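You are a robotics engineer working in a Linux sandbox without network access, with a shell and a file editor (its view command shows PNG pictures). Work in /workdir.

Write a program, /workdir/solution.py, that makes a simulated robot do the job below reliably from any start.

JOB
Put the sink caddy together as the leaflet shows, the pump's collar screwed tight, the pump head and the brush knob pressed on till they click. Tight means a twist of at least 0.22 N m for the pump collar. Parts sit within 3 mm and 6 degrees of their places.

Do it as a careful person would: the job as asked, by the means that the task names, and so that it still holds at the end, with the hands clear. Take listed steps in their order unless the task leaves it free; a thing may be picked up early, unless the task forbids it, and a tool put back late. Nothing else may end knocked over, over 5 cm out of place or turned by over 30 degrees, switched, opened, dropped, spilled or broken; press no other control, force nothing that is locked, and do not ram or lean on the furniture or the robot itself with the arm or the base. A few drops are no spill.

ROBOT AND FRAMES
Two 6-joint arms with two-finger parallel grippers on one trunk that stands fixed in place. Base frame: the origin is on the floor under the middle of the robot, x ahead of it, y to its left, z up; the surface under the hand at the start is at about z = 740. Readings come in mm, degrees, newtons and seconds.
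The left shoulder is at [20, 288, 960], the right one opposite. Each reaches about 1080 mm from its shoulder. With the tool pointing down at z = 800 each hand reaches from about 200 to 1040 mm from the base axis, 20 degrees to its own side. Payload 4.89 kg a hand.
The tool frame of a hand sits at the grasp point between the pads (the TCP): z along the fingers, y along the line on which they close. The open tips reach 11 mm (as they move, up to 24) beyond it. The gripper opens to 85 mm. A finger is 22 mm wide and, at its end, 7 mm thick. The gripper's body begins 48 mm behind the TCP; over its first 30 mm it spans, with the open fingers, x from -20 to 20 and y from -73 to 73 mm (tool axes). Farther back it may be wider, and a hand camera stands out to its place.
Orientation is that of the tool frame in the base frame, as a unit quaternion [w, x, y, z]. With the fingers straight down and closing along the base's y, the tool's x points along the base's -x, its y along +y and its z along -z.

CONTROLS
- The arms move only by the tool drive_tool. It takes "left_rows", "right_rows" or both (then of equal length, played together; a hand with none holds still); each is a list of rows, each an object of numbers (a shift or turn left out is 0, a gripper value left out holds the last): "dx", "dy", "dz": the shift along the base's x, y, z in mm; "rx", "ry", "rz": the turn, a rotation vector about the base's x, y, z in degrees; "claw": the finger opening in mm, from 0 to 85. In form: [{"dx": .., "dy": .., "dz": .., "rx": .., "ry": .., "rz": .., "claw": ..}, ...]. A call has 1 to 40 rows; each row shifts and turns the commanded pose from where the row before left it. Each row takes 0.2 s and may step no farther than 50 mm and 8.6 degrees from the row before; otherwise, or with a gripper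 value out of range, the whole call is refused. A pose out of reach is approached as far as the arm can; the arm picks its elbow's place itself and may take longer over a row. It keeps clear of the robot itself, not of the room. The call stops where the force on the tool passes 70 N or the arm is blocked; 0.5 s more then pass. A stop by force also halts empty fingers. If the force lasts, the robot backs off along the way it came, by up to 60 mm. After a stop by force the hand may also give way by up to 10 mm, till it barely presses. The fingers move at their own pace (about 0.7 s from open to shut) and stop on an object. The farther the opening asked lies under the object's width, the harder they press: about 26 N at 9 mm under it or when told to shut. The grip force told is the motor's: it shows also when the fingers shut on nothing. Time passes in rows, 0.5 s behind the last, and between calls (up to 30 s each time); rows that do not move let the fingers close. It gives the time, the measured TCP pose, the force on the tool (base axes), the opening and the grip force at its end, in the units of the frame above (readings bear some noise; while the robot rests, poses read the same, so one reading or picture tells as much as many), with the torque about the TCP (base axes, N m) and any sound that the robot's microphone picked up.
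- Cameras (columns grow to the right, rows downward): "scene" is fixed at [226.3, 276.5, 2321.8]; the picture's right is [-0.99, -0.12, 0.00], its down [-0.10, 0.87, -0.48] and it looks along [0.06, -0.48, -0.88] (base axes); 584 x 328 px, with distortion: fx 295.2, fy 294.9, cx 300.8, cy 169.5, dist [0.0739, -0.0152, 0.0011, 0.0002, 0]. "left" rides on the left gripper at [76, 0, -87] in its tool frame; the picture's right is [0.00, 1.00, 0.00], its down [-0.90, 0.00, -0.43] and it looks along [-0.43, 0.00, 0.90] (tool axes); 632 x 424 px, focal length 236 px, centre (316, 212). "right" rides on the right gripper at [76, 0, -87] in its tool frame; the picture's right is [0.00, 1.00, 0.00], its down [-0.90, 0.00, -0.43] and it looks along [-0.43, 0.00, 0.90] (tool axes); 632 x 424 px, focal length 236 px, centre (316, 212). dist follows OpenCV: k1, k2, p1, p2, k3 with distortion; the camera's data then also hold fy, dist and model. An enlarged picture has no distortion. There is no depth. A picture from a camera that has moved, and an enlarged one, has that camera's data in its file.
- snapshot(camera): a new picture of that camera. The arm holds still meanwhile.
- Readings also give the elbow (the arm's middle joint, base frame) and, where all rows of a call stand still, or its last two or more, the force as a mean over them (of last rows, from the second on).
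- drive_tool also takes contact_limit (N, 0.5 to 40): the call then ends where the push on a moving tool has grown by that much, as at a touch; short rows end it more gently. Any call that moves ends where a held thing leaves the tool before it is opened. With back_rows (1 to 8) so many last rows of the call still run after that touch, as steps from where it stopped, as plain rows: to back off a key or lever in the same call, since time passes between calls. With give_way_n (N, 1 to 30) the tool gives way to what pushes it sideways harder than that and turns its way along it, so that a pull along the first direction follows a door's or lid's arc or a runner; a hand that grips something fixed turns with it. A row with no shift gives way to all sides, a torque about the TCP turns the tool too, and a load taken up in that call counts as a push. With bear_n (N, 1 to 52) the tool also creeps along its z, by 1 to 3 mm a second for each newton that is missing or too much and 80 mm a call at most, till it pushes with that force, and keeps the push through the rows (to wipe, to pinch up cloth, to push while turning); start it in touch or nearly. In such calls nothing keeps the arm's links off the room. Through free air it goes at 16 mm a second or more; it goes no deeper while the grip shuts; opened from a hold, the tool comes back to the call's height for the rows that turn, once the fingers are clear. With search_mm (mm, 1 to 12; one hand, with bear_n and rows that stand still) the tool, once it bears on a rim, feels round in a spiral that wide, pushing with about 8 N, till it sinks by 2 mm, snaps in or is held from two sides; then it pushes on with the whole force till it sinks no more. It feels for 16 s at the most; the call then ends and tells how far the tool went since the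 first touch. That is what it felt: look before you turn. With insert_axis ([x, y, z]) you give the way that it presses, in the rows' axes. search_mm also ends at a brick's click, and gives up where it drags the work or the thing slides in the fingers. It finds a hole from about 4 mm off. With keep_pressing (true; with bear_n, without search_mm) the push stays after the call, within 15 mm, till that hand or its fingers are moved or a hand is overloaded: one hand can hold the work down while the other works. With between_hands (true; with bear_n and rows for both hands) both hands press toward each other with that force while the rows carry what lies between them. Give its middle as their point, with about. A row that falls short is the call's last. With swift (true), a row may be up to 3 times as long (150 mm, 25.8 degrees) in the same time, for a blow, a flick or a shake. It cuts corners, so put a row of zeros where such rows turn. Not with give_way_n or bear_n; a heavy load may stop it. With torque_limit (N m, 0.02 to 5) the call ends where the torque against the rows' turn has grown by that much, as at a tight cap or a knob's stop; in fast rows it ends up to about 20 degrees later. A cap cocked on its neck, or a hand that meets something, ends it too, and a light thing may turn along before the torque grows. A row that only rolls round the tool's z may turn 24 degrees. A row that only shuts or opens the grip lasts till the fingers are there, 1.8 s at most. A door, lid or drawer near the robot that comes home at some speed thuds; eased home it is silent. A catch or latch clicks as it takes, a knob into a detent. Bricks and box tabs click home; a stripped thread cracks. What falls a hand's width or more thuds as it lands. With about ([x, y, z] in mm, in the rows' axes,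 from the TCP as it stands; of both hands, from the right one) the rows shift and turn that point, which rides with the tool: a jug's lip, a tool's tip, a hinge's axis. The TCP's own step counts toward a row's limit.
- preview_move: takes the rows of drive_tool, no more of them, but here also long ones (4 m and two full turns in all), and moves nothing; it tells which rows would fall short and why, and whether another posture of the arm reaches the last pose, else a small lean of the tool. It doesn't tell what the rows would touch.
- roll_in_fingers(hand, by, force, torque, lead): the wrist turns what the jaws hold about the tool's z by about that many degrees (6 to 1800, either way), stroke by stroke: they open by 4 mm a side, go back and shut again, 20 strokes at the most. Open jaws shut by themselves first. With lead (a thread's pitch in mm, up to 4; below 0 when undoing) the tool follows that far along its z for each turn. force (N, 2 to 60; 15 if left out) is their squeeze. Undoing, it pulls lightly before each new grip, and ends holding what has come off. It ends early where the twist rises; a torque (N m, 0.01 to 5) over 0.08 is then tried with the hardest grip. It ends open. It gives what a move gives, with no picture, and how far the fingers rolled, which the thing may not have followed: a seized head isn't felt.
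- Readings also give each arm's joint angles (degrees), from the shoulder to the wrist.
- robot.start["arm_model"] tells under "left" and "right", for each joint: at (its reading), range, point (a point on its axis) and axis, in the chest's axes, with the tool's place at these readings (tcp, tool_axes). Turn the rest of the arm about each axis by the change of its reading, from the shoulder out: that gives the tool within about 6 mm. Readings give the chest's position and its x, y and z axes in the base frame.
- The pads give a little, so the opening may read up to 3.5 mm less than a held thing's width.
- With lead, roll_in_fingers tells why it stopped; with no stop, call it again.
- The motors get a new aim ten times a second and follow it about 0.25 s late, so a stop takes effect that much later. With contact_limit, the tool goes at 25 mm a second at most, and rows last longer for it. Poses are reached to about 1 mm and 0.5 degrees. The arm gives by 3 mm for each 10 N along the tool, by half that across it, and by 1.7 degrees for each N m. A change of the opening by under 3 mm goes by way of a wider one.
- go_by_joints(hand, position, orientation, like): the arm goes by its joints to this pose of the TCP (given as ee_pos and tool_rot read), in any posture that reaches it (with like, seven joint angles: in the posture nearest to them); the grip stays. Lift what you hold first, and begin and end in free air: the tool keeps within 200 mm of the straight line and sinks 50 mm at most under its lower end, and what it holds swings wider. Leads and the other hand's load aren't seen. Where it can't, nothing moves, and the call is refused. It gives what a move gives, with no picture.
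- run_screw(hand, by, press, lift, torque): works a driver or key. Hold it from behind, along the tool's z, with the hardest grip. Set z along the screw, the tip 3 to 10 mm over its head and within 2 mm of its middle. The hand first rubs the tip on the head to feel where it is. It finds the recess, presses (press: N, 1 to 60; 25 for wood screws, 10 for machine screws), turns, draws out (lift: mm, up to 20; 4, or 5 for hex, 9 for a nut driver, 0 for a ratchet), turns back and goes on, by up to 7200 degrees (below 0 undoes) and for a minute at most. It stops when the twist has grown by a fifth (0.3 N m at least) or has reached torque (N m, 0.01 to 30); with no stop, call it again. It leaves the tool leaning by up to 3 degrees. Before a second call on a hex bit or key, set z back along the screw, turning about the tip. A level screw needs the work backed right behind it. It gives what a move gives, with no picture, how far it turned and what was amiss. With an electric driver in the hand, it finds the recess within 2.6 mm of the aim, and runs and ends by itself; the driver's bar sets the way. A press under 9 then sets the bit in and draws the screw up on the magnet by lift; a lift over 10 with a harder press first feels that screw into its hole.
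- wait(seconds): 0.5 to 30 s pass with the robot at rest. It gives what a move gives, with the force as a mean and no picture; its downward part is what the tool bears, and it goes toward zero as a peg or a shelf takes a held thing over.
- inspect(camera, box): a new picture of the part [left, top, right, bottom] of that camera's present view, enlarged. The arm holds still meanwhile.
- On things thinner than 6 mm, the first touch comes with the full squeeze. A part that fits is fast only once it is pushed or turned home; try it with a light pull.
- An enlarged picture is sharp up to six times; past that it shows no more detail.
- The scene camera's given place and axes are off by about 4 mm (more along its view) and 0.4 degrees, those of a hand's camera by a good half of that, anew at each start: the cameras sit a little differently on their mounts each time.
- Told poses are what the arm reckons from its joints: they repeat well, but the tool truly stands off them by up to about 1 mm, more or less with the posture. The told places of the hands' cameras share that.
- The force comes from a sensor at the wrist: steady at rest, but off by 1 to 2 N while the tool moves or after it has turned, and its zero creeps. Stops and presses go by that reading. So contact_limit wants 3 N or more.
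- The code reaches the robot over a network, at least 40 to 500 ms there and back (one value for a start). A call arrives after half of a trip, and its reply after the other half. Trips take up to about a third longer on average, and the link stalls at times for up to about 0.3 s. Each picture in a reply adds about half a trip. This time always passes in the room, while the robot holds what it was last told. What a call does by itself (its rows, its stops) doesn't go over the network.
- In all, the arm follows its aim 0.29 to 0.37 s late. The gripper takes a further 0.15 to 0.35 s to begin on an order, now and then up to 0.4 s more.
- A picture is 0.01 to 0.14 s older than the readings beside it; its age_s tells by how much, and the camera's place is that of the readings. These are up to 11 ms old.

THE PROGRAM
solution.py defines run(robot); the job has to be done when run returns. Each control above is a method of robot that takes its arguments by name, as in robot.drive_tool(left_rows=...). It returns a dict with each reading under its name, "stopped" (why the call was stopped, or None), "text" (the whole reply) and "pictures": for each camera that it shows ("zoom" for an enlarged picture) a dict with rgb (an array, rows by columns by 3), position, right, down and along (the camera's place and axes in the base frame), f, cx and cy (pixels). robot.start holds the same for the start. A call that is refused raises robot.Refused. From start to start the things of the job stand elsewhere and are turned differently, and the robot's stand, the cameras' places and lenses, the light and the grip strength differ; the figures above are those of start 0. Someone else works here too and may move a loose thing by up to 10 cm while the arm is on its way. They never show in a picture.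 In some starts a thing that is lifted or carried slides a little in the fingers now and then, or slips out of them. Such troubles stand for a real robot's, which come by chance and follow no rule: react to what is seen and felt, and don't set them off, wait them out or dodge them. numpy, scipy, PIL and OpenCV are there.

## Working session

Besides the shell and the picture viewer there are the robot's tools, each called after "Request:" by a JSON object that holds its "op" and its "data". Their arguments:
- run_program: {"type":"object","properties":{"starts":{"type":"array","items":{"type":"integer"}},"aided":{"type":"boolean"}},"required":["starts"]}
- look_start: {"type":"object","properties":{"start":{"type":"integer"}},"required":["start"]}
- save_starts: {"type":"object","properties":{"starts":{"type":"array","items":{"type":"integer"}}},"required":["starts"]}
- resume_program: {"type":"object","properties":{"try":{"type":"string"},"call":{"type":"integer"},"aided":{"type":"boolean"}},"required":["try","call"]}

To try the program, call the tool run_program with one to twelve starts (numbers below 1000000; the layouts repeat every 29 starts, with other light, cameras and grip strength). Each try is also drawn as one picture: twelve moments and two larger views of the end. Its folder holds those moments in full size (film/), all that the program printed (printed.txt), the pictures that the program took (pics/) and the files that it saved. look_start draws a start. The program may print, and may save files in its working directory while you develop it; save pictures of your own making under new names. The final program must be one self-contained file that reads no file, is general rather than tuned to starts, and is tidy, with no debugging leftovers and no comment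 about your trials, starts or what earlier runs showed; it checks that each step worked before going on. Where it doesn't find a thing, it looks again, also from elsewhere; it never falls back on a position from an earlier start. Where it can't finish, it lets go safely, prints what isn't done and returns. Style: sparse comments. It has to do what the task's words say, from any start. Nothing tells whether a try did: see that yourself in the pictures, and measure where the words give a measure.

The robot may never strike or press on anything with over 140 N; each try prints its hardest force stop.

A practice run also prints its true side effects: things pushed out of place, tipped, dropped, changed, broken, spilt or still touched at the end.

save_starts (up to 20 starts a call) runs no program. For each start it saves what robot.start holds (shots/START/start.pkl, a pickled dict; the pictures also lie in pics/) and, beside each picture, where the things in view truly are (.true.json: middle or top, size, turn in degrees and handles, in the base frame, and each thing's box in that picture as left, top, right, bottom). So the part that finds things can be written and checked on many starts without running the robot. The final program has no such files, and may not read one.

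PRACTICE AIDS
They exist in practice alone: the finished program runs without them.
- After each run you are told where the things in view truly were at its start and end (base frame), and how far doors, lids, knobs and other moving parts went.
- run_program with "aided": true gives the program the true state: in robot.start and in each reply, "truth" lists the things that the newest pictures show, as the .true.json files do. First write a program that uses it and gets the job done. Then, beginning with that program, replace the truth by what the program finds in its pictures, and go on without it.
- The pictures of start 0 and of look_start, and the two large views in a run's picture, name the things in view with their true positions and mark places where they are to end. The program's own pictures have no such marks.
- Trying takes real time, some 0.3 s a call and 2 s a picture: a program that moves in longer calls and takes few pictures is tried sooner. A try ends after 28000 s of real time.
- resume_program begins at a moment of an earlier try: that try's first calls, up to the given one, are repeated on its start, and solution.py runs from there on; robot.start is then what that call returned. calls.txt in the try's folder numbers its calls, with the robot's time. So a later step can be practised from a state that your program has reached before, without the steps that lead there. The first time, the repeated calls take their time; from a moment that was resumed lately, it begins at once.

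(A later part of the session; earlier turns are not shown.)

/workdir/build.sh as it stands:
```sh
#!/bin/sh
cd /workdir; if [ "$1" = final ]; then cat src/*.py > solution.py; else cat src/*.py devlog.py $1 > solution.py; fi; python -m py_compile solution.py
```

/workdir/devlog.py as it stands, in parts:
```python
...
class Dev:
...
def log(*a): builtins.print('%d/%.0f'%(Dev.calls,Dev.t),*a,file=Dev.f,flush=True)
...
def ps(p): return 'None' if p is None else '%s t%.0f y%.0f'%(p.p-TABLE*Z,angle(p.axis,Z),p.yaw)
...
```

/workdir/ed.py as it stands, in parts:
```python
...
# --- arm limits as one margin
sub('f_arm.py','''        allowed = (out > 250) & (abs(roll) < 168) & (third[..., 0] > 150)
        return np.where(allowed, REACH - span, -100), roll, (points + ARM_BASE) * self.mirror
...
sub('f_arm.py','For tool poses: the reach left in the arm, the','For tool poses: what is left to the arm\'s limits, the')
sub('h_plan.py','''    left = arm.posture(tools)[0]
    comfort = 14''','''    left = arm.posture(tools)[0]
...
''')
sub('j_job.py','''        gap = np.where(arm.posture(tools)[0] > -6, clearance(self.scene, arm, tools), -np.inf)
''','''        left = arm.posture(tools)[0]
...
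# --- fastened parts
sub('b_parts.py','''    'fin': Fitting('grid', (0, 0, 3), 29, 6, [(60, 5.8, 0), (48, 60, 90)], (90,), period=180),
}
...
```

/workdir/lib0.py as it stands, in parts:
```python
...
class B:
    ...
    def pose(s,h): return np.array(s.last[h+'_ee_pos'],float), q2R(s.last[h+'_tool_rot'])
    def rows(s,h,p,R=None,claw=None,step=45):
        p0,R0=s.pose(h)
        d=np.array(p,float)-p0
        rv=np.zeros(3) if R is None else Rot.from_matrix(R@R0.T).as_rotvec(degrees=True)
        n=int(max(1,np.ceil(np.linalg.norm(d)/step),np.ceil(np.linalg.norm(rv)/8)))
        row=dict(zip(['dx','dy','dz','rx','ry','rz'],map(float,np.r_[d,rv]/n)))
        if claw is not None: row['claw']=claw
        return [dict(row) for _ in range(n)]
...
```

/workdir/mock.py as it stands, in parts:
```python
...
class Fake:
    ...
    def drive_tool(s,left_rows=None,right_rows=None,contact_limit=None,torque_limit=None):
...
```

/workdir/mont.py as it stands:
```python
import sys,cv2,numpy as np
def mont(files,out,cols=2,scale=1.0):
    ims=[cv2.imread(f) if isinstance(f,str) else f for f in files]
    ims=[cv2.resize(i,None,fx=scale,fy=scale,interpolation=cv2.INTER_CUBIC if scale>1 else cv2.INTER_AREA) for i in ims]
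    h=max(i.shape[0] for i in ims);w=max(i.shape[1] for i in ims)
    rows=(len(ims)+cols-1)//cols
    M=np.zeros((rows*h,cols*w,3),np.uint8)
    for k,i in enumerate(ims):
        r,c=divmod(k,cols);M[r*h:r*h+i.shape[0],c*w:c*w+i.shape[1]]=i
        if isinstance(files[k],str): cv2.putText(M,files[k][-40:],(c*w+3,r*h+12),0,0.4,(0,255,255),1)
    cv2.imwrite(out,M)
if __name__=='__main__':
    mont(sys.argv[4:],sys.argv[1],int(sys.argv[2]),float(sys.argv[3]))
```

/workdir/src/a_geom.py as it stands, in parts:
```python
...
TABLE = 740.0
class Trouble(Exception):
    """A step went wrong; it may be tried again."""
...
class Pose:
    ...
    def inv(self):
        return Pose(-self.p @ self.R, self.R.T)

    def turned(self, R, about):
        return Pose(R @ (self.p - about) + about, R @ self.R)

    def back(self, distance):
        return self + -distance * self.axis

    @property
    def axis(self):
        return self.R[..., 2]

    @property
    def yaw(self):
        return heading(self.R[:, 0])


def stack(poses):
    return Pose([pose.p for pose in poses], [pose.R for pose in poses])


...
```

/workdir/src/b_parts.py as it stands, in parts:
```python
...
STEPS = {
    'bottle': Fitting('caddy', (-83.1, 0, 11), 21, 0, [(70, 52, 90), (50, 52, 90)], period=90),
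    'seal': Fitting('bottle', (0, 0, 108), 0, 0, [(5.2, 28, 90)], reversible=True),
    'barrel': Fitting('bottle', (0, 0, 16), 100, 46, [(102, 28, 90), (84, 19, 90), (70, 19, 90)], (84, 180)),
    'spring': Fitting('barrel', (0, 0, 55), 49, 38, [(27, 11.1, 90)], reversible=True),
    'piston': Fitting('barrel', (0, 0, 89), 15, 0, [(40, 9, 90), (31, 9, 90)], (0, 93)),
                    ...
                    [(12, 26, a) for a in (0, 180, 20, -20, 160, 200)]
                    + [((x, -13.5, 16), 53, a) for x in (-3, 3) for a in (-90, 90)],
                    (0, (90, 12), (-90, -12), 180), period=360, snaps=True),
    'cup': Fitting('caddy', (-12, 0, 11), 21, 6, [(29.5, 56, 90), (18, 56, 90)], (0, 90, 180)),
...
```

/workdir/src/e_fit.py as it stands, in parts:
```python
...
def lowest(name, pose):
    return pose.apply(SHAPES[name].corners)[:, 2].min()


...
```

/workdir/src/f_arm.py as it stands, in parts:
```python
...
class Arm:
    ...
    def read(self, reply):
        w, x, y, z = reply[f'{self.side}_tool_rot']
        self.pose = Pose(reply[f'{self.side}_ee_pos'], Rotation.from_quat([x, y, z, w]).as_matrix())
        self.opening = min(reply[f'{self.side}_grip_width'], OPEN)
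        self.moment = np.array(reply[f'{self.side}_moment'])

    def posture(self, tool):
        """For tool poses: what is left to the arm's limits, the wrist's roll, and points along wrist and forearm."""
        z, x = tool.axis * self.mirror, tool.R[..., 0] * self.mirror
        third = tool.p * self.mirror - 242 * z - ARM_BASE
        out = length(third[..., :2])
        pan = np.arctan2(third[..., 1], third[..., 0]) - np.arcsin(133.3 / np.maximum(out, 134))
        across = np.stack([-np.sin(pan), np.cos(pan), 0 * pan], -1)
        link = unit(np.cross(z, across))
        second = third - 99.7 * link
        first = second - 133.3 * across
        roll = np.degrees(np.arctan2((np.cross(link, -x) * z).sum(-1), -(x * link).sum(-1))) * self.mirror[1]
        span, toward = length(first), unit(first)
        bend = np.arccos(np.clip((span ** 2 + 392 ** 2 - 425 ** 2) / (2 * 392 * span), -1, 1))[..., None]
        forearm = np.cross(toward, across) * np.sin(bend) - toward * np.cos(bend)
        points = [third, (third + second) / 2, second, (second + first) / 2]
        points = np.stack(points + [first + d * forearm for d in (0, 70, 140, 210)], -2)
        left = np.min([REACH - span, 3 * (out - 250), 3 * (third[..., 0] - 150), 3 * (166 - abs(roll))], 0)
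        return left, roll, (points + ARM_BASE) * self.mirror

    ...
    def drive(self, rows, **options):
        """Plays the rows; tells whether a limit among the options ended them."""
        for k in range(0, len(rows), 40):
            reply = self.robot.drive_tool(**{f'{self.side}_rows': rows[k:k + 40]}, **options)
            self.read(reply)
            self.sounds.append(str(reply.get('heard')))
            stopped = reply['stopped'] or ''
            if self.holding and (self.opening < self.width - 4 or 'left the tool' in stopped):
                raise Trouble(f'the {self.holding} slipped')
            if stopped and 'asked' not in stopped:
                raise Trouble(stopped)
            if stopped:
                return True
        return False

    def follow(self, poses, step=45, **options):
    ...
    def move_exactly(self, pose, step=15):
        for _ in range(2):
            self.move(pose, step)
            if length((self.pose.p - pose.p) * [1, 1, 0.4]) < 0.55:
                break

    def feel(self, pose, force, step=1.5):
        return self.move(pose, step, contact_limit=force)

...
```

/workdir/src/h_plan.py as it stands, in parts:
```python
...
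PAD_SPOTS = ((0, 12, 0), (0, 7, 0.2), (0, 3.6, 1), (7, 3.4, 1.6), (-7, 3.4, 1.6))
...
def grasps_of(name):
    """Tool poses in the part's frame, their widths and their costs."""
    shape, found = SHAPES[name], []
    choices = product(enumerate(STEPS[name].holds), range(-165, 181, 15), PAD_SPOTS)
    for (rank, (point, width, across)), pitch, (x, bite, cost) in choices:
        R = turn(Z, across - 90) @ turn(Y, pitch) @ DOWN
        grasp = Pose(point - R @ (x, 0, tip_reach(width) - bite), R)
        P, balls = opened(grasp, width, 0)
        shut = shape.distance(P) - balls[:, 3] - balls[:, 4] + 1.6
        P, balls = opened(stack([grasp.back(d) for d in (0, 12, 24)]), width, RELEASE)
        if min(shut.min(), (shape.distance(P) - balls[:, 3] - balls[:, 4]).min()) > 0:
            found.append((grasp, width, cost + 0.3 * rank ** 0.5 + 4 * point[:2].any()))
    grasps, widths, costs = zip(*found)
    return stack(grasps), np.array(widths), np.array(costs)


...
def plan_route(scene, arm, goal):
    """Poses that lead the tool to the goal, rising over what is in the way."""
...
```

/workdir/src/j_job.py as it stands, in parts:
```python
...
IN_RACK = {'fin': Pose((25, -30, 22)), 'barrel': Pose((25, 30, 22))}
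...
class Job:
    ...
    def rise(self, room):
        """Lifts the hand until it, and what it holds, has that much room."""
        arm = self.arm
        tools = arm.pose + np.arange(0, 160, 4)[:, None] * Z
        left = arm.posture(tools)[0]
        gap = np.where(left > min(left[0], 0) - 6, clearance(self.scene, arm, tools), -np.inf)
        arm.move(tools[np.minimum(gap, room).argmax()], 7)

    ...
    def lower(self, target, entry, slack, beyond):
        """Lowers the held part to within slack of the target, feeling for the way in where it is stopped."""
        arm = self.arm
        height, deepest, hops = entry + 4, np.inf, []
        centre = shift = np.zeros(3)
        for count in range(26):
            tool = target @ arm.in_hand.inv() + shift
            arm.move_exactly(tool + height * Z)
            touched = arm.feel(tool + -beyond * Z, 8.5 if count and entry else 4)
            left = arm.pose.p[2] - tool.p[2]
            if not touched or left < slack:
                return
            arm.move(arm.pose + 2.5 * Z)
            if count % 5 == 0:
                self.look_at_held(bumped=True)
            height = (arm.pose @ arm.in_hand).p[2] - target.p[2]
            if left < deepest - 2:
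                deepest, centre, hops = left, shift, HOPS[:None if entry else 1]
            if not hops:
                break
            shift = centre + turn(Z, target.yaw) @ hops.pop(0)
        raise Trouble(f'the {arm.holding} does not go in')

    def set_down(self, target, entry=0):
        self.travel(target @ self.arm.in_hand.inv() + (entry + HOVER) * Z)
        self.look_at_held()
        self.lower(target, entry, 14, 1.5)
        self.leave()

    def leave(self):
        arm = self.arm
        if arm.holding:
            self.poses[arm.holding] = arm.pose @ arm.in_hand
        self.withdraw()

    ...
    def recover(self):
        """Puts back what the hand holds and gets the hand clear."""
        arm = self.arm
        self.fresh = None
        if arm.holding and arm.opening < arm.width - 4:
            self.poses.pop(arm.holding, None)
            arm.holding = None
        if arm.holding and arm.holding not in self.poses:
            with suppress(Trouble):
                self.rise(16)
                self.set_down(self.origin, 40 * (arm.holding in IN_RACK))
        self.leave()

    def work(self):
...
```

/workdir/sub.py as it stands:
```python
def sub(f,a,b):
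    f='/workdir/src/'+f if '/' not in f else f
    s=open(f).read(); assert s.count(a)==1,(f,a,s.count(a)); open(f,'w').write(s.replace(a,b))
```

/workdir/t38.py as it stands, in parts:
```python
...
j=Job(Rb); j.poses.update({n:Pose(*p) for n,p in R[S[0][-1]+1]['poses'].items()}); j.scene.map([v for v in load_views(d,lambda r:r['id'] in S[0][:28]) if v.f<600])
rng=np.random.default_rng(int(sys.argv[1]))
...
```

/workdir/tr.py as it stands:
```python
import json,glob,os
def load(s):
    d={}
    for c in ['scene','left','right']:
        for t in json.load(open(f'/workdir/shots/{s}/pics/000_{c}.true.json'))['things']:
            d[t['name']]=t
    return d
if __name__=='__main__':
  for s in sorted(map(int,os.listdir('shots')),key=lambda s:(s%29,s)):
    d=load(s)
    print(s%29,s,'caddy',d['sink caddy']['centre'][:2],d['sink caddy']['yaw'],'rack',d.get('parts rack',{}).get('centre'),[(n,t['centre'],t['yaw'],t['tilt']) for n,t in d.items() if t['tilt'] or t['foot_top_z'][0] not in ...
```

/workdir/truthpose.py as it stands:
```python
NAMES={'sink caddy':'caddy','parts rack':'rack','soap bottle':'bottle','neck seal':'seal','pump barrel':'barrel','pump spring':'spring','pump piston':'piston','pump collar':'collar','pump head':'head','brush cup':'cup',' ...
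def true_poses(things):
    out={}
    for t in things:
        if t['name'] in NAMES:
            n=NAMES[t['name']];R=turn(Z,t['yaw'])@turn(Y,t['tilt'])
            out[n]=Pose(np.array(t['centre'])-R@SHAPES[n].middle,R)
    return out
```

```bash
cd /workdir && python - <<'E'
from sub import sub
sub('j_job.py',"""            tool = target @ arm.in_hand.inv() + shift
            arm.move_exactly(tool + height * Z)
""","""            tool = target @ arm.in_hand.inv() + shift
            if arm.posture(stack([tool, tool + height * Z]))[0].min() < -10:
                raise Trouble(f'the {arm.holding} has swung too far in the fingers')
            arm.move_exactly(tool + height * Z)
""")
sub('j_job.py','''        """Puts back what the hand holds and gets the hand clear."""
        arm = self.arm
        self.fresh = None
        if arm.holding and arm.opening < arm.width - 4:
            self.poses.pop(arm.holding, None)
            arm.holding = None
        if arm.holding and arm.holding not in self.poses:
            with suppress(Trouble):
                self.rise(16)
                self.set_down(self.origin, 40 * (arm.holding in IN_RACK))
        self.leave()
''','''        """Puts back what the hand holds, or else lowers it on the spot, and gets the hand clear."""
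        arm, name = self.arm, self.arm.holding
        self.fresh = None
        with suppress(Trouble):
            if arm.loaded and name not in self.poses:
                self.rise(16)
                self.set_down(self.origin, 40 * (name in IN_RACK))
        with suppress(Trouble):
            if arm.loaded and name not in self.poses:
                arm.feel(arm.pose + (TABLE - lowest(name, arm.pose @ arm.in_hand)) * Z, 4)
        if arm.holding and not arm.loaded:
            self.poses.pop(name, None)
            arm.holding = None
        self.leave()
''')
sub('f_arm.py','''    def posture(self, tool):
''','''    @property
    def loaded(self):
        return self.holding is not None and self.opening >= self.width - 4

    def posture(self, tool):
''')
sub('f_arm.py',"if self.holding and (self.opening < self.width - 4 or 'left the tool' in stopped):","if self.holding and (not self.loaded or 'left the tool' in stopped):")
E
./build.sh && cat par.sh && sed -n 1,200p mock.py
```

```text
#!/bin/sh
export OMP_NUM_THREADS=1; (python $1 0 > a0.txt 2>&1 &  python $1 1 > a1.txt 2>&1; wait); cat a0.txt a1.txt
# fuzzes the job's logic against a kinematic robot with true perception and random troubles
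exec(open('dev.py').read())
import traceback
RUNS=sorted(glob.glob('runs/028_*')+glob.glob('runs/03[23]_*'))
real_map=Scene.map
class W: pass
def mid(n,p): return p.apply(SHAPES[n].middle)
def noisy(p): return p+W.rng.normal(0,.25,3)
def near(n,p,d): return n in W.T and length(mid(n,p)-mid(n,W.T[n]))<d and W.rng.random()>.02*W.k
def same(n,p):
    t=W.T[n]
    if n not in STEPS: return noisy(t)
    A=alike(n,t); return noisy(A[int(np.einsum('nij,ij->n',A.R,p.R).argmax())])
def covered(n): return n in('spring','seal','barrel') and W.seated(n) and (n=='spring' or W.seated('collar',12))
def track(n,p,v,o): return (.8,same(n,p)) if near(n,p,14) and not covered(n) else (.05,p)
def refine(n,p,f,v,o,s): return (.8,Pose(same(n,p).p,p.R)) if near(n,p,4) and not covered(n) else (.05,p)
def track_held(n,p,v,o,b=False): return .8,Pose(p.p+mid(n,W.T[n])-mid(n,p),p.R)
def sightings(sc,n,v,e):
    if W.rng.random()<.03*W.k: yield [(.6,resting(n,np.eye(3),W.spot()))]
    elif not covered(n) and W.T[n].apply(SHAPES[n].corners)[:,2].min()<TABLE+40 and W.rng.random()>.03*W.k: yield [(.8,noisy(W.T[n]))]
def coil_shows(b,v): return 1*W.seated('spring')
def best_views(v,*a): return v[:2]
Scene.apart=lambda *a:1
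def _map(s,v): s.inland,s.field=W.scene.inland,W.scene.field
Scene.map=_map
Arm.calibrate=lambda s:setattr(s,'calibration',1)
def _init(s,p,tool,m,o,t=None):
    s.f,s.centre,s.size,s.tool,s.camera,s.opening,s.held,s.table_tint=FOCAL,PICTURE/2,PICTURE,tool,tool@m,o,{},None
real_init=View.__init__
def sights(views,n,p,o,c): return [v for v in views if in_sight(v,p.apply(thinned(SHAPES[n].skin,20)),n,o).mean()>.15]
def seat_of(n):
    st=STEPS[n]; p=W.T[st.parent]; return p.apply(st.seat)-(n=='collar')*min(W.screwed/120,9)*Z
W.seated=staticmethod(lambda n,d=4:length(mid(n,W.T[n])-SHAPES[n].middle[2]*Z-seat_of(n))<d+14*(n=='head') and (STEPS[n].parent=='caddy' or W.seated(STEPS[n].parent)))
class Fake:
    class Refused(Exception): pass
    def __init__(s):
        s.pose={'left':Pose((545,133,1049),DOWN),'right':Pose((605,-280,1008),DOWN)}; s.open={'left':85.,'right':85.}; s.held=None; s.calls=0; s.M=0; s.worst=(0,); s.start=s.reply()
    def pic(s,k):
        R=(s.pose[k]@CAMERA).R; return dict(rgb=np.full((2,2,3),128),right=R[:,0],down=R[:,1],along=R[:,2])
    def reply(s,**k):
        r=dict(stopped=None,pictures={a:s.pic(a) for a in s.pose})
        for a,p in s.pose.items():
            x,y,z,w=Rotation.from_matrix(np.array(p.R)).as_quat(); r.update({a+'_tool_rot':[w,x,y,z],a+'_ee_pos':list(p.p),a+'_grip_width':s.open[a],a+'_ft_force':[0,0,0],a+'_moment':[0,0,s.M if s.held else 0]})
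        return {**r,**k}
    def inspect(s,camera,box):
        s.calls+=1; assert np.isfinite(box).all() and 0<=box[0]<box[2]<=632.001 and 0<=box[1]<box[3]<=424.001,box
        if W.rng.random()<.004*W.k and s.calls>40:
            n=W.rng.choice([n for n in ['caddy',*STEPS] if (n=='caddy' or not W.seated(n,12)) and (not s.held or s.held[0]!=n)]); W.note.append('move '+n)
            G=[n]+[m for m in STEPS if n=='caddy' and W.seated(m,12)]
            if not(s.held and s.held[0] in G):
                for _ in range(200):
                    d=turn(Z,W.rng.uniform(0,360))@X*W.rng.uniform(30,100)-(W.T[n].apply(SHAPES[n].corners)[:,2].min()-TABLE)*Z
                    if W.scene.gap_to_parts((W.T[n]+d).apply(SHAPES[n].skin),0,G).min()>4 and cell_of(W.T[n].p+d,W.scene.inland)>40 and cell_of(W.T[n].p+d,W.scene.field)>30 and all(s.free(W.T[m]+d,m) for m in G): W.T.update({m:W.T[m]+d for m in G}); break
        return s.reply(pictures={'zoom':s.pic(camera)})
    def free(s,p,n): return all((SHAPES[n].distance(p.local(c))-r).min()>5 for a in W.job.arms for c,r in [a.balls(s.pose[a.side],85)])
    def fall(s,n,wild):
        p=W.T[n]; st=STEPS[n]; s.held=None
        foot=p.p if p.axis[2]>0 or not st.reversible else p.apply(SHAPES[n].height*Z)
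        if not wild and length((foot-seat_of(n))[:2])<3.5 and abs(p.axis[2])>.98:
            W.T[n]=p+(seat_of(n)-foot)*(1 if W.rng.random()>.05*W.k or n in FAST or n=='spring' else np.array([0,0,1]))+(n in('seal','brush'))*(W.rng.random()<.1*W.k)*3*X; return
        if not wild and p.apply(SHAPES[n].corners)[:,2].min()<TABLE+28: W.T[n]=p+max(TABLE-p.apply(SHAPES[n].corners)[:,2].min(),0)*Z; return
        for k in range(999):
            W.T[n]=resting(n,turn(Z,W.rng.uniform(0,360))@st.rests[W.rng.integers(len(st.rests))],p.p+W.rng.normal(0,20+k,3))
            if W.scene.gap_to_parts(W.T[n].apply(SHAPES[n].skin),0,[n]).min()>0 and cell_of(W.T[n].p,W.scene.inland)>30 and cell_of(W.T[n].p,W.scene.field)>30 and s.free(W.T[n],n): break
        W.note.append('fell %s %d'%(n,angle(W.T[n].axis,Z)))
    def drive_tool(s,left_rows=None,right_rows=None,contact_limit=None,torque_limit=None):
        s.calls+=1; assert s.calls<6000; a='left' if left_rows else 'right'; rows=left_rows or right_rows; assert 0<len(rows)<=40; json.dumps([rows,contact_limit,torque_limit]); heard=None
        for row in rows:
            d,r=(np.array([row.get(k+c,0) for c in 'xyz'],float) for k in 'dr'); assert length(d)<=50 and length(r)<=8.6,row
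            s.pose[a]=Pose(s.pose[a].p+d,Rotation.from_rotvec(r,degrees=True).as_matrix()@s.pose[a].R); arm=W.job.arms[a=='right']
            if length(d)+length(r):
                g=W.scene.gap(*arm.balls(s.pose[a],s.open[a]),[s.held[0]] if s.held else []).min()
                if g<s.worst[0]: s.worst=(round(g,1),[f.name for f in traceback.extract_stack()[3:] if f.name not in('drive','follow','drive_tool','assemble','work')],s.calls)
            if 'claw' in row:
                assert 0<=row['claw']<=85
                if row['claw']==0:
                    c=s.pose[a].apply((0,0,15)); n=min(STEPS,key=lambda n:SHAPES[n].distance(W.T[n].local(c))-20*(n==W.want[0])); s.open[a]=0
                    if n==W.want[0] and min(x.distance(W.T[n].local(c)) for x in SHAPES[n].solids)<16 and W.rng.random()>.02*W.k: s.held=n,s.pose[a].inv()@W.T[n]; s.open[a]=float(W.want[1])
                else:
                    s.open[a]=row['claw']
                    if s.held: s.fall(s.held[0],False)
            if s.held:
                n=s.held[0]; W.T[n]=s.pose[a]@s.held[1]; on=W.seated(n,12)
                if n=='collar' and on:
                    W.screwed-=r[2]; s.M=.04+max(W.screwed-1060,0)*.015
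                    if torque_limit and (s.M>torque_limit+.04 or W.rng.random()<.002*W.k): return s.reply(stopped='as asked')
                if STEPS[n].snaps and on and contact_limit and d[2]<0:
                    h=W.T[n].p[2]-seat_of(n)[2]
                    if contact_limit<5 and h<7: return s.reply(stopped='as asked')
                    if h<.5:
                        if n not in W.snapped: W.snapped.add(n); heard='snap'
                        return s.reply(stopped='as asked',heard=heard)
                if not on and length(d)>5 and W.rng.random()<.002*W.k: s.fall(n,True); s.open[a]=0; return s.reply(stopped='the held thing left the tool')
                if not on and length(d)>5 and W.rng.random()<.003*W.k: s.held=n,s.pose[a].inv()@(W.T[n]+-W.rng.uniform(2,8)*Z)
            if contact_limit and length(d) and W.rng.random()<.004*W.k: return s.reply(stopped='as asked')
            if W.rng.random()<.0001*W.k: return s.reply(stopped='blocked')
        return s.reply()
_grip=Arm.grip
def grip(s,n,w): W.want=n,w; return _grip(s,n,w)
Arm.grip=grip
_ji=Job.__init__
def ji(s,r): _ji(s,r); W.job=s
Job.__init__=ji
say=print
def print(*a): W.note.append(' '.join(map(str,a)))
lo,hi=map(int,os.environ.get('SEEDS','0 8').split())
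for seed in range(lo+int(sys.argv[1]),hi,2):
    d=RUNS[seed%len(RUNS)]; R,S=surveys(d); W.rng=np.random.default_rng(seed); W.k=float(os.environ.get('K',1)); W.note=[]; W.screwed=0; W.snapped=set()
    W.T={n:Pose(*p) for n,p in R[S[0][-1]+1]['poses'].items()}; tr=R[S[0][-1]]['truth']; del R
    W.T={n:p if length(mid(n,p)-tr[n]['centre'])<9 else tp(tr[n],n) for n,p in W.T.items()}
    W.T={n:p+(TABLE-low)*(low<TABLE+3)*Z for n,p in W.T.items() for low in [p.apply(SHAPES[n].corners)[:,2].min()]}
    View.__init__=real_init; W.scene=Scene(); W.scene.poses=W.T; real_map(W.scene,[v for v in load_views(d,lambda r:r['id'] in S[0][:28]) if v.f<600]); View.__init__=_init
    W.spot=staticmethod(lambda:np.array([W.rng.uniform(650,900),W.rng.uniform(-300,300),TABLE]))
    r=Fake(); t=time.time()
    try: run(r)
    except Exception: W.note.append('CRASH '+traceback.format_exc()[-700:])
    bad=[n for n in STEPS if not W.seated(n)]; ok=W.note[-1]=='done' and not bad
    if not ok: pickle.dump(({n:(p.p,p.R) for n,p in W.job.poses.items()},W.scene.inland,W.scene.field,W.job.done),open('fail%d.pkl'%seed,'wb'))
    W.note=[x for i,x in enumerate(W.note) if x not in W.note[max(i-1,0):i]]
    say(seed,d[-3:],r.calls,'%.0fs'%(time.time()-t),len(W.note),r.worst if r.worst[0]<-4 else '','' if ok else ([(n,W.T[n].p.round(),round(angle(W.T[n].axis,Z)),seat_of(n).round()) for n in bad[:1]],W.note[-int(os.environ.get('N',7)):]),flush=True)
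```

```bash
cd /workdir && N=4 K=1.5 SEEDS="30 38" timeout 560 ./par.sh mock.py | cut -c1-400
```

```text
(no output)
```

```bash
cd /workdir && sleep 45; cat a0.txt a1.txt | cut -c1-400; pgrep -fa mock.py
```

```text
30 151 743 109s 6  
32 156 856 175s 15  ([('head', array([765.,  -9., 762.]), 180, array([830.,   2., 895.]))], ['head: no way to grasp the head', 'head: the head is not where it was', 'head: no way to grasp the head', 'not done: head, cup, brush, knob, grid, fin'])
34 158 771 102s 11  
31 154 879 187s 10  
33 157 718 142s 9  
35 160 783 100s 7 (np.float64(-11.8), ['recover', 'leave', 'withdraw', 'move'], 308) 
37 162 567 76s 3  
```

```bash
cd /workdir && cat t38.py dev.py | cut -c1-260
```

```text
# can each part in each rest be brought to its seat?
exec(open('dev.py').read())
d='runs/034_start183'; R,S=surveys(d)
class Rb:
    start={s+k:v for s in('left','right') for k,v in dict(_tool_rot=[0,0,1,0],_ee_pos=[0,0,0],_grip_width=85,_ft_force=[0]*3,_moment=[0]*3).items()}
j=Job(Rb); j.poses.update({n:Pose(*p) for n,p in R[S[0][-1]+1]['poses'].items()}); j.scene.map([v for v in load_views(d,lambda r:r['id'] in S[0][:28]) if v.f<600])
rng=np.random.default_rng(int(sys.argv[1]))
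ONLY=os.environ.get("ONLY","")
for n,st in STEPS.items():
    out=''
    for Rr in st.rests*2*(n in ONLY):
        while True:
            j.poses[n]=resting(n,turn(Z,rng.uniform(0,360))@Rr,np.array([rng.uniform(650,900),rng.uniform(-300,200),0]))
            if j.scene.gap_to_parts(j.poses[n].apply(SHAPES[n].skin),0,[n]).min()>25: break
        out+=' | %d:'%round(angle(Rr[:,2],Z)); seat=j.seat(n); t=time.time()
        for k in range(4):
            c,*pl=plan_transfer(j.scene,j.arms,n,seat,j.arms)
            if not np.isfinite(c): out+=' NO'; break
            out+=' %.0f(w%.0f t%.0f>%.0f)'%(c,pl[0].width[pl[2]],angle(pl[0].tool[pl[2]].axis,-Z),angle(pl[1].tool[pl[2]].axis,-Z)); j.poses[n]=pl[1].part[pl[2]]
            if pl[1].pose is seat: break
    if n in FAST: j.fastened.add(n)
    j.poses[n]=j.seat(n); print(n,out,flush=True)
import glob,pickle,json,sys,os,time
for f in sorted(glob.glob('/workdir/src/*.py')): exec(compile(open(f).read(),f,'exec'))
exec(open('/workdir/truthpose.py').read())
from mont import mont
from tr import load
np.set_printoptions(precision=2,suppress=True,linewidth=200)
MOUNTS=pickle.load(open('/workdir/mounts.pkl','rb'))
def tp(t,n):
    R=turn(Z,t['yaw'])@turn(Y,t['tilt']); return Pose(np.array(t['centre'])-R@SHAPES[n].middle,R)
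def records(d):
    if os.path.exists(d+'/data.pkl'): return pickle.load(open(d+'/data.pkl','rb'))['views']
    out=[]; f=open(d+'/views.pkl','rb')
    while True:
        try: out.append(pickle.load(f))
        except Exception: return out
def fits_of(d):
    out=[]; f=open(d+'/fits.pkl','rb')
    while True:
        try: out.append(pickle.load(f))
        except Exception: return out
def load_views(d,pick=lambda r:True):
    out=[]; tint={'left':[],'right':[]}; R=records(d)
    last={r['side']:Pose(*r['tool']).inv()@Pose(*r['camera']) for r in R}
    for i,r in enumerate(R):
        r['id']=i; side=r['side']
        if not pick(r) and (r['tag']!='survey' or len(tint[side])>4): continue
        tool=Pose(*r['tool']); m=Pose(*MOUNTS[d,side][1:]) if (d,side) in MOUNTS else last[side]
        v=View(dict(rgb=cv2.imdecode(r['png'],1),f=r['f'],cx=r['cx'],cy=r['cy']),tool,m,r['opening'],np.median(tint[side],0) if tint[side] else None)
        if r['tag']=='survey' and v.table_tint is not None: tint[side].append(v.table_tint)
        if not pick(r): continue
        v.png=r['png']; v.id=i; v.tag=r['tag']; v.side=side; v.truth=r['truth']; v.fresh=r['fresh']; v.call=r['call']; v.held={n:Pose(*p) for n,p in r['held'].items()}; out.append(v)
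    return out
def overlay(v,poses,flip=True,scale=1,others={},text=''):
    im=cv2.resize(cv2.imdecode(v.png,1)[...,::-1],None,fx=scale,fy=scale,interpolation=cv2.INTER_CUBIC)
    for n,p in poses.items():
        S=Sight(v,n,p,others,400)
        for u in (S.edges.uv+.5)*scale-.5: cv2.circle(im,(int(round(u[0]*16)),int(round(u[1]*16))),14,(255,0,255),-1,cv2.LINE_AA,4) if abs(u).max()<3000 else 0
    im=im[::-1,::-1].copy() if flip else im
    cv2.putText(im,'%s %s %s'%(getattr(v,'id',''),getattr(v,'tag',''),text),(4,22),0,.8,(0,255,255),2)
    return im
DATA=[d for d in sorted(glob.glob('runs/02[56]*')) if os.path.exists(d+'/data.pkl')]
def load_cases(n,kinds=('track','held','seen'),per=4):
    out=[]; count={}
    for c in pickle.load(open('/workdir/cases/%s.pkl'%n,'rb')):
        k=c['d'],c['kind']; count[k]=count.get(k,0)+1
        if c['kind'] not in kinds or count[k]>per: continue
        c['views']=[]
        for i,r in zip(c['ids'],c['recs']):
            tool=Pose(*r['tool']); v=View(dict(rgb=cv2.imdecode(r['png'],1),f=r['f'],cx=r['cx'],cy=r['cy']),tool,tool.inv()@Pose(*r['camera']),r['opening'],c['tint'])
            v.png,v.id,v.tag=r['png'],i,c['d']; c['views'].append(v)
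            if c['kind']=='seen': v.held={k:Pose(*p) for k,p in r['held'].items()}
        c['others']={k:Pose(*p) for k,p in r['poses'].items()}; c['guess']=Pose(*r['held'][n]) if c['kind']=='held' else c['others'][n]
        c['real']=length(c['guess'].apply(SHAPES[n].middle)-c['truth']['centre'])<30; c['p']=Pose(*c['p']); c['name']=n
        out.append(c)
    return out
def replay(c):
    n,g,V,o=c['name'],c['guess'],c['views'],c['others']
    return track(n,g,V,o) if c['kind']=='track' else track_held(n,g,V[0],o) if c['kind']=='held' else refine(n,g,level_frame(n,g),V,o,(3,3,.2,0,0,0))
def surveys(d):
    R=records(d); out=[]
    for i,r in enumerate(R):
        if r['tag']=='survey' and i>1:
            if not out or out[-1][-1]!=i-1 or R[i]['call']-R[i-1]['call']>6: out.append([])
            out[-1].append(i)
    return R,out
```

```bash
cd /workdir && ONLY="head grid" timeout 560 ./par.sh t38.py | grep '|'; grep -h "slipped" runs/03*/log.txt runs/02[6-9]*/log.txt 2>/dev/null| grep PRINT | awk '{print $3}' | sort | uniq -c
```

```text
head  | 0: 1(w26 t0>0) | 90: 25(w53 t12>12) 11(w53 t46>45) | 90: 13(w53 t46>45) 1(w26 t0>0) | 180: NO | 0: 1(w26 t0>0) | 90: 11(w53 t46>45) | 90: 12(w53 t32>60) | 180: NO
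grid  | 0: 1(w16 t15>15) | 25: 1(w52 t10>15) | 138: 17(w64 t3>3) 12(w64 t48>65) 1(w52 t10>15) | 101: 5(w16 t56>45) | 180: 17(w64 t15>27) 12(w64 t48>65) 1(w52 t10>15) | 0: 1(w16 t15>15) | 25: 2(w52 t10>15) | 138: 14(w64 t48>65) 1(w52 t10>15) | 101: NO | 180: 17(w64 t15>27) 12(w64 t48>65) 1(w52 t10>15)
head  | 0: 2(w26 t0>0) | 90: 11(w53 t46>45) | 90: 24(w53 t12>12) 11(w53 t46>45) | 180: NO | 0: 1(w26 t0>0) | 90: 11(w53 t46>45) | 90: 13(w53 t46>45) 1(w26 t0>0) | 180: NO
grid  | 0: 0(w16 t0>0) | 25: 1(w52 t10>15) | 138: 12(w64 t48>65) 1(w52 t10>15) | 101: NO | 180: 17(w64 t15>27) 12(w64 t48>65) 1(w52 t10>15) | 0: 0(w16 t0>0) | 25: 3(w52 t25>0) | 138: 12(w64 t48>65) 1(w52 t10>15) | 101: NO | 180: 17(w64 t15>27) 12(w64 t48>65) 1(w52 t10>15)
      1 barrel:
      1 bottle:
      3 brush:
      2 cup:
      1 grid:
      2 head:
      1 knob:
      2 seal:
      1 spring:
```

```bash
cd /workdir && cp src/b_parts.py /tmp/b_parts.bak && python - <<'E'
from sub import sub
sub('b_parts.py',"""                    + [((x, -13.5, 16), 53, a) for x in (-3, 3) for a in (-90, 90)],""","""                    + [((x, -13.5, 16), 53, a) for x in (-3, 3) for a in (-90, 90)]
                    + [(3, 26, a) for a in (78, 102, -78, -102)],""")
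E
sed 's/for Rr in st.rests\*2/for Rr in st.rests[-1:]*5/' t38.py > t40.py; ONLY="head" timeout 560 ./par.sh t40.py | grep '|'
```

```text
head  | 180: 16(w26 t45>45) 6(w26 t45>45) | 180: NO | 180: 16(w26 t45>45) 6(w26 t45>45) | 180: 15(w26 t45>45) 6(w26 t45>45) | 180: 16(w26 t45>45) 6(w26 t45>45)
head  | 180: 17(w26 t30>60) 6(w26 t45>45) | 180: 16(w26 t45>45) 6(w26 t45>45) | 180: 16(w26 t45>45) 6(w26 t45>45) | 180: 16(w26 t45>45) 6(w26 t45>45) | 180: 16(w26 t45>45) 6(w26 t45>45)
```

```bash
cd /workdir && ls *.py | tr '\n' ' '; echo; awk '/^_run=run/{f=1} f' runs/036_start223/solution.py | tail -n +8 | cut -c1-240; grep -E "PRINT|pick|check" runs/036_start223/log.txt | head -30 | cut -c1-120; grep -n "== head" -A1 runs/039_start278/log.txt | head -3; grep "check collar" runs/039_start278/log.txt
```

```text
cal.py cal2.py cases.py collect.py dev.py devlog.py e1.py e2.py e3.py e4.py ed.py explib.py final_038.py lib0.py mock.py mont.py ortho.py solution.py sub.py sv.py t1.py t10.py t11.py t12.py t13.py t14.py t15.py t16.py t17.py t18.py t19.py t2.py t20.py t21.py t22.py t23.py t24.py t25.py t26.py t27.py t28.py t29.py t3.py t30.py t31.py t32.py t33.py t34.py t35.py t36.py t37.py t38.py t39.py t4.py t40.py t5.py t6.py t7.py t8.py t9.py tr.py truthpose.py unused.py x1.py x2.py 

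def run(robot):
    arm=Arm(robot,'left'); arm.drive([{}]*2); p0=arm.pose
    def rd(tag):
        arm.drive([{}]*4); builtins.print(tag,np.round(arm.pose.p-p0.p,1),'F',arm.force,'M',arm.moment*1000)
    for off in ((0,0),(-1,-1),(0.7,0.7)):
        s=np.array([*off,0.])
        arm.move(arm.pose+(p0.p[2]+3-arm.pose.p[2])*Z,3); arm.move_exactly(p0+s+3*Z); rd('free'); rd('free')
        for dz in (1,2,3,4.5):
            arm.move(p0+s+-dz*Z,1); rd(' dz %.1f'%dz)
            if abs(arm.force[2])>14: break
84:279/624 == head
85-286/653  track piston v72,73 q0.90 [894.4  23.6 116.6] t0 y-15 err [ 0.4 -0.4  0.6] tilt 0
--
279/624  check collar OK [ 0.1 -0.1 -0.7]
```

```bash
cd /workdir && grep -h " pick" runs/03[3-9]*/log.txt | awk '{print $3,$7}' | sort | uniq -c; cat x2.py | cut -c1-220; sed -n 40,79p src/b_parts.py
```

```text
      3 barrel w19
     58 barrel w28
     51 bottle w52
     13 brush w12
     40 brush w45
     47 collar w36
     46 cup w56
     40 fin w6
      3 fin w60
     44 grid w16
     53 head w26
      1 head w53
     48 knob w36
     47 piston w9
     54 seal w28
     47 spring w11

def run(robot):
    arm=Arm(robot,'left'); arm.drive([{}]*2); p0=arm.pose
    def rd(tag):
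        arm.drive([{}]*4); builtins.print(tag,np.round(arm.pose.p-p0.p,1),'F',arm.force,'M',arm.moment*1000)
    for off in ((0,0),(-1,-1),(0.7,0.7)):
        s=np.array([*off,0.])
        arm.move(arm.pose+(p0.p[2]+3-arm.pose.p[2])*Z,3); arm.move_exactly(p0+s+3*Z); rd('free'); rd('free')
        for dz in (1,2,3,4.5):
            arm.move(p0+s+-dz*Z,1); rd(' dz %.1f'%dz)
            if abs(arm.force[2])>14: break
                         ((0, 29.7), (59.6, 29.7), (65.3, 28.6), (70.2, 25.3), (73.5, 20.4), (74.6, 14.7))])]),
}


class Fitting:
    """How a part goes in: on which parent and where, and how it may be held and laid down.

    entry: height over the seat where it meets the parent; drop: height from which it may be let go;
    period: turn about its axis after which it looks the same, 0 if round;
    holds: level (or point off the axis), width and heading of each line on which the fingers may close;
    rests: tilts, some with a spin about its axis, in which it may lie or be laid on the table.
    """

    def __init__(self, parent, seat, entry, drop, holds, rests=(0, 90), period=0, reversible=False, snaps=False):
        self.parent, self.seat, self.entry, self.drop = parent, np.array(seat, float), entry, drop
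        self.holds = [(np.array(at) if np.ndim(at) else at * Z, width, across) for at, width, across in holds]
        self.rests = [turn(Y, rest[0]) @ turn(Z, rest[1]) if np.ndim(rest) else turn(Y, rest) for rest in rests]
        self.period, self.reversible, self.snaps = period, reversible, snaps


STEPS = {
    'bottle': Fitting('caddy', (-83.1, 0, 11), 21, 0, [(70, 52, 90), (50, 52, 90)], period=90),
    'seal': Fitting('bottle', (0, 0, 108), 0, 0, [(5.2, 28, 90)], reversible=True),
    'barrel': Fitting('bottle', (0, 0, 16), 100, 46, [(102, 28, 90), (84, 19, 90), (70, 19, 90)], (84, 180)),
    'spring': Fitting('barrel', (0, 0, 55), 49, 38, [(27, 11.1, 90)], reversible=True),
    'piston': Fitting('barrel', (0, 0, 89), 15, 0, [(40, 9, 90), (31, 9, 90)], (0, 93)),
    'collar': Fitting('barrel', (0, 0, 87), 52, 0, [(16, 36.5, 90)], (0, 90, 180)),
    'head': Fitting('piston', (0, 0, 39), 11, 0,
                    [(12, 26, a) for a in (0, 180, 20, -20, 160, 200)]
                    + [((x, -13.5, 16), 53, a) for x in (-3, 3) for a in (-90, 90)]
                    + [(3, 26, a) for a in (78, 102, -78, -102)],
                    (0, (90, 12), (-90, -12), 180), period=360, snaps=True),
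    'cup': Fitting('caddy', (-12, 0, 11), 21, 6, [(29.5, 56, 90), (18, 56, 90)], (0, 90, 180)),
    'brush': Fitting('cup', (0, 0, 4), 32, 6, [(37, 45, 90), (53, 12, 90)], (0, 90, 141)),
    'knob': Fitting('brush', (0, 0, 46), 12, 0, [(29.5, 35.5, 90)], (0, 90, 77, 180), snaps=True),
    'grid': Fitting('caddy', (73.1, 0, 11), 21, 6, [(22, 16, 0), (27, 52, 90), (1.5, 63.6, 90)],
                    (0, 25, 138, (101, 90), 180), period=180),
    'fin': Fitting('grid', (0, 0, 3), 29, 6, [(60, 5.8, 0), (48, 60, 90), ((2, 0, 48), 60, 90)], (90,), period=180),
}
# Where parts sit once they are fast, counted from a part that is then still in sight.
```

```bash
cd /workdir && for f in runs/03[3-9]*/log.txt; do grep -B2 "PRINT.*slipped" $f | grep -v "^--" | cut -c1-75 | tr '\n' '|' | sed 's/slipped|/slipped\n/g; s/  */ /g'; grep -A8 "PRINT.*slipped" $f | grep " find" | cut -c1-100; done
```

```text
348/932 held head v115 q0.79 d [-0.2 -0. -0. ] r [-0. -0. -0.1] err [-0|349/935 ! None stopped in row 7 (right hand): the held thing left the too|349/935 PRINT head: the head slipped
390/1014  find head [857.2 -63.9  -0. ] t0 y36 err [-1.9  0.1 -0. ] tilt 0 dyaw -0
300/805 held head v84 q0.78 d [-0. -0. 0.] r [-0. -0. -0.1] err [-0.1 |301/809 ! None stopped in row 12 (right hand): the held thing left the to|301/809 PRINT head: the head slipped
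342/890  find head [851.5 -39.5  -0.6] t0 y-79 err [-7.7  8.9  0.4] tilt 90 dyaw 28
409/1117 held knob v116 q0.75 d [-0.6 0.1 0. ] r [-0.2 -0.8 -0. ] err [-|410/1121 ! None stopped in row 8 (right hand): the held thing left the to|410/1121 PRINT knob: the knob slipped
451/1202  find knob [ 677.4 -312.8   18.7] t91 y-93 err [-1.8  0.1  0.2] tilt 95
334/893 held cup v93 q0.62 d [0.1 0.1 0.3] r [ 0. 0.1 -0. ] err [-0.8 0|335/896 ! None stopped in row 8 (left hand): the held thing left the tool|335/896 PRINT cup: the cup slipped
373/964  find cup [837.1 149.3  -0.3] t0 y0 err [-1.9 -1.7 -0.2] tilt 0
474/1069 pick brush right tilt 15 w45 open67 cost 0.7|477/1077 seen brush v136 q0.68 [ 0.1 0.4 -0. ]|482/1090 PRINT brush: the brush slipped
524/1156  find brush [ 988.9 -384.1   -0.3] t0 y0 err [-1.1 -0.1 -0.1] tilt 0
88/219 held seal v37 q0.62 d [-0.3 0.2 -1.3] r [-0.8 0.3 -0.1] err [-0.9|89/223 ! None stopped in row 11 (right hand): the held thing left the too|89/223 PRINT seal: the seal slipped
128/295  find seal [836.1   9.3   0.1] t0 y0 err [-0.9 -0.7  0.1] tilt 0
58/132 held bottle v31 q0.71 d [-0.5 -0.1 -0.3] r [ 0.1 -0. -0. ] err [0.|59/135 ! None stopped in row 9 (right hand): the held thing left the tool|59/135 PRINT bottle: the bottle slipped
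431/1144 held brush v128 q0.60 d [-0.3 -0.1 0.1] r [0. 0. 0.] err [-0.3 -|432/1148 ! None stopped in row 8 (right hand): the held thing left the to|432/1148 PRINT brush: the brush slipped
100/214  find bottle [718.5  81.2  -0.6] t0 y-15 err [-0.5 -0.8 -0.6] tilt 0 dyaw 0
100/214  find collar [734.3 -19.    0.3] t0 y0 err [-0.7 -1.   0.8] tilt 0
473/1226  find brush [ 842.  -459.7   22.2] t89 y-96 err [-0.5 -0.5 -0.3] tilt 89
157/393 held spring v56 q0.53 d [ 0.1 0.1 -1. ] r [-0.5 -0. 0.2] err [-|158/396 ! None stopped in row 9 (left hand): the held thing left the tool|158/396 PRINT spring: the spring slipped
542/1364 held grid v157 q0.63 d [-0.6 0. -0.1] r [ 0.1 0. -0.1] err [ |543/1367 ! None stopped in row 9 (right hand): the held thing left the to|543/1367 PRINT grid: the grid slipped
196/462  find spring [785.7  37.7   5.8] t90 y39 err [-0.7 -0.1 -0.1] tilt 90
581/1428  find grid [ 656.2 -189.6    0.6] t0 y159 err [-0.8  0.4  0.6] tilt 0 dyaw 0
394/966 held cup v121 q0.67 d [-0.4 -0.1 -0.1] r [0. 0.1 0. ] err [ 0.5 -|395/970 ! thud stopped in row 14 (right hand): the held thing left the to|395/970 PRINT cup: the cup slipped
433/1038  find cup [665.5 -13.6   0.3] t0 y0 err [-0.5 -1.6  0.4] tilt 0
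84/179 held seal v38 q0.60 d [-0.1 -0. -0.7] r [ 0.3 -0.1 -0. ] err [ 0.8|85/184 ! thud stopped in row 19 (right hand): the held thing left the too|85/184 PRINT seal: the seal slipped
166/380 seen barrel v74 q0.76 [ 0. -0.4 -0. ]|172/392 held barrel v75 q0.62 d [-0.4 -0.5 -0.1] r [-0.1 0. 0. ] err [ |173/401 PRINT barrel: the barrel slipped
126/250  find seal [790.1 -96.4  -0.1] t0 y0 err [-0.9  0.6 -0.1] tilt 180
214/466  find barrel [774.8 294.1   5.9] t85 y-134 err [-0.6  0.3  1.1] tilt 85
457/1121 seen brush v130 q0.72 [ 0.1 0.1 -0. ]|461/1133 ! None stopped in row 9 (right hand): the held thing left the to|461/1133 PRINT brush: the brush slipped
499/1202  find brush [735.8  48.4  15.6] t0 y-87 err [-1.2 -0.6  0.8] tilt 0
```

```bash
cd /workdir && python - <<'E'
from sub import sub
sub('b_parts.py','''    holds: level (or point off the axis), width and heading of each line on which the fingers may close;
''','''    holds: level (or point), width and heading of each line on which the fingers may close, some with a penalty;
''')
sub('b_parts.py','''        self.holds = [(np.array(at) if np.ndim(at) else at * Z, width, across) for at, width, across in holds]
''','''        self.holds = [(np.array(at) if np.ndim(at) else at * Z, width, across, sum(penalty) + 0.3 * rank ** 0.5)
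                      for rank, (at, width, across, *penalty) in enumerate(holds)]
''')
sub('b_parts.py',"16), 53, a) for","16), 53, a, 4) for")
sub('b_parts.py',"(3, 26, a) for","(3, 26, a, 12) for")
sub('b_parts.py',"""[(60, 5.8, 0), (48, 60, 90), ((2, 0, 48), 60, 90)], (90,), period=180),""","""[(60, 5.8, 0), (48, 60, 90), ((2, 0, 48), 60, 90, 4)],
                   (90,), period=180),""")
sub('h_plan.py','''    choices = product(enumerate(STEPS[name].holds), range(-165, 181, 15), PAD_SPOTS)
    for (rank, (point, width, across)), pitch, (x, bite, cost) in choices:
''','''    choices = product(STEPS[name].holds, range(-165, 181, 15), PAD_SPOTS)
    for (point, width, across, penalty), pitch, (x, bite, cost) in choices:
''')
sub('h_plan.py',"cost + 0.3 * rank ** 0.5 + 4 * point[:2].any()","cost + penalty")
E
cat > xdrop.py <<'E'


# practice only: opens the fingers during a first carry
Dev.dropped=set(); Dev.rng=None
_travel=Job.travel
def _staged(j,goal,arm=None):
    a=arm or j.arm; n=a.holding
    if Dev.rng is None: Dev.rng=np.random.default_rng(int(np.int64(j.robot.start['pictures']['left']['rgb']).sum()))
    if n and n not in Dev.dropped:
        Dev.dropped.add(n)
        route=plan_route(j.scene,a,goal)
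        if route is not None and Dev.rng.random()<{'head':1,'fin':.9,'grid':.8,'piston':.8,'collar':.8,'seal':.3,'bottle':.5}.get(n,.6):
            def drive(rows,**o):
                k=int(Dev.rng.integers(4,15)); rows=[dict(r) for r in (rows+[{}]*20)[:k+3]]; rows[k]['claw']=float(min(a.opening+7,85))
                a.read(j.robot.drive_tool(**{a.side+'_rows':rows+[{},{}]})); a.read(j.robot.drive_tool(**{a.side+'_rows':[{'claw':0.}]}))
                log('STAGED',n,ps(a.pose@a.in_hand),a.opening); raise Trouble('staged')
            a.drive=drive
            try: a.follow(route,20)
            finally: del a.drive
    return _travel(j,goal,arm)
Job.travel=_staged
E
./build.sh xdrop.py; ONLY="head fin" timeout 560 ./par.sh t38.py | grep '|'
```

```text
head  | 0: 1(w26 t0>0) | 90: 25(w53 t12>12) 11(w53 t46>45) | 90: 13(w53 t46>45) 1(w26 t0>0) | 180: 33(w26 t45>45) 11(w53 t46>45) | 0: 1(w26 t0>0) | 90: 11(w53 t46>45) | 90: 12(w53 t32>60) | 180: 34(w26 t45>45) 11(w53 t46>45)
fin  | 90: 23(w60 t0>0) 11(w60 t45>45) | 90: 12(w60 t30>60)
head  | 0: 2(w26 t0>0) | 90: 11(w53 t46>45) | 90: 18(w26 t45>45) | 180: 33(w26 t45>45) 11(w53 t46>45) | 0: 1(w26 t0>0) | 90: 11(w53 t46>45) | 90: 13(w53 t46>45) 1(w26 t0>0) | 180: 33(w26 t45>45) 11(w53 t46>45)
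fin  | 90: 23(w60 t0>0) 11(w60 t45>45) | 90: 23(w60 t0>0) 11(w60 t45>45)
```

```bash
cd /workdir && sed -i 's/(3, 26, a, 12)/(3, 26, a, 24)/' src/b_parts.py && ./build.sh xdrop.py
```

```text
(no output)
```

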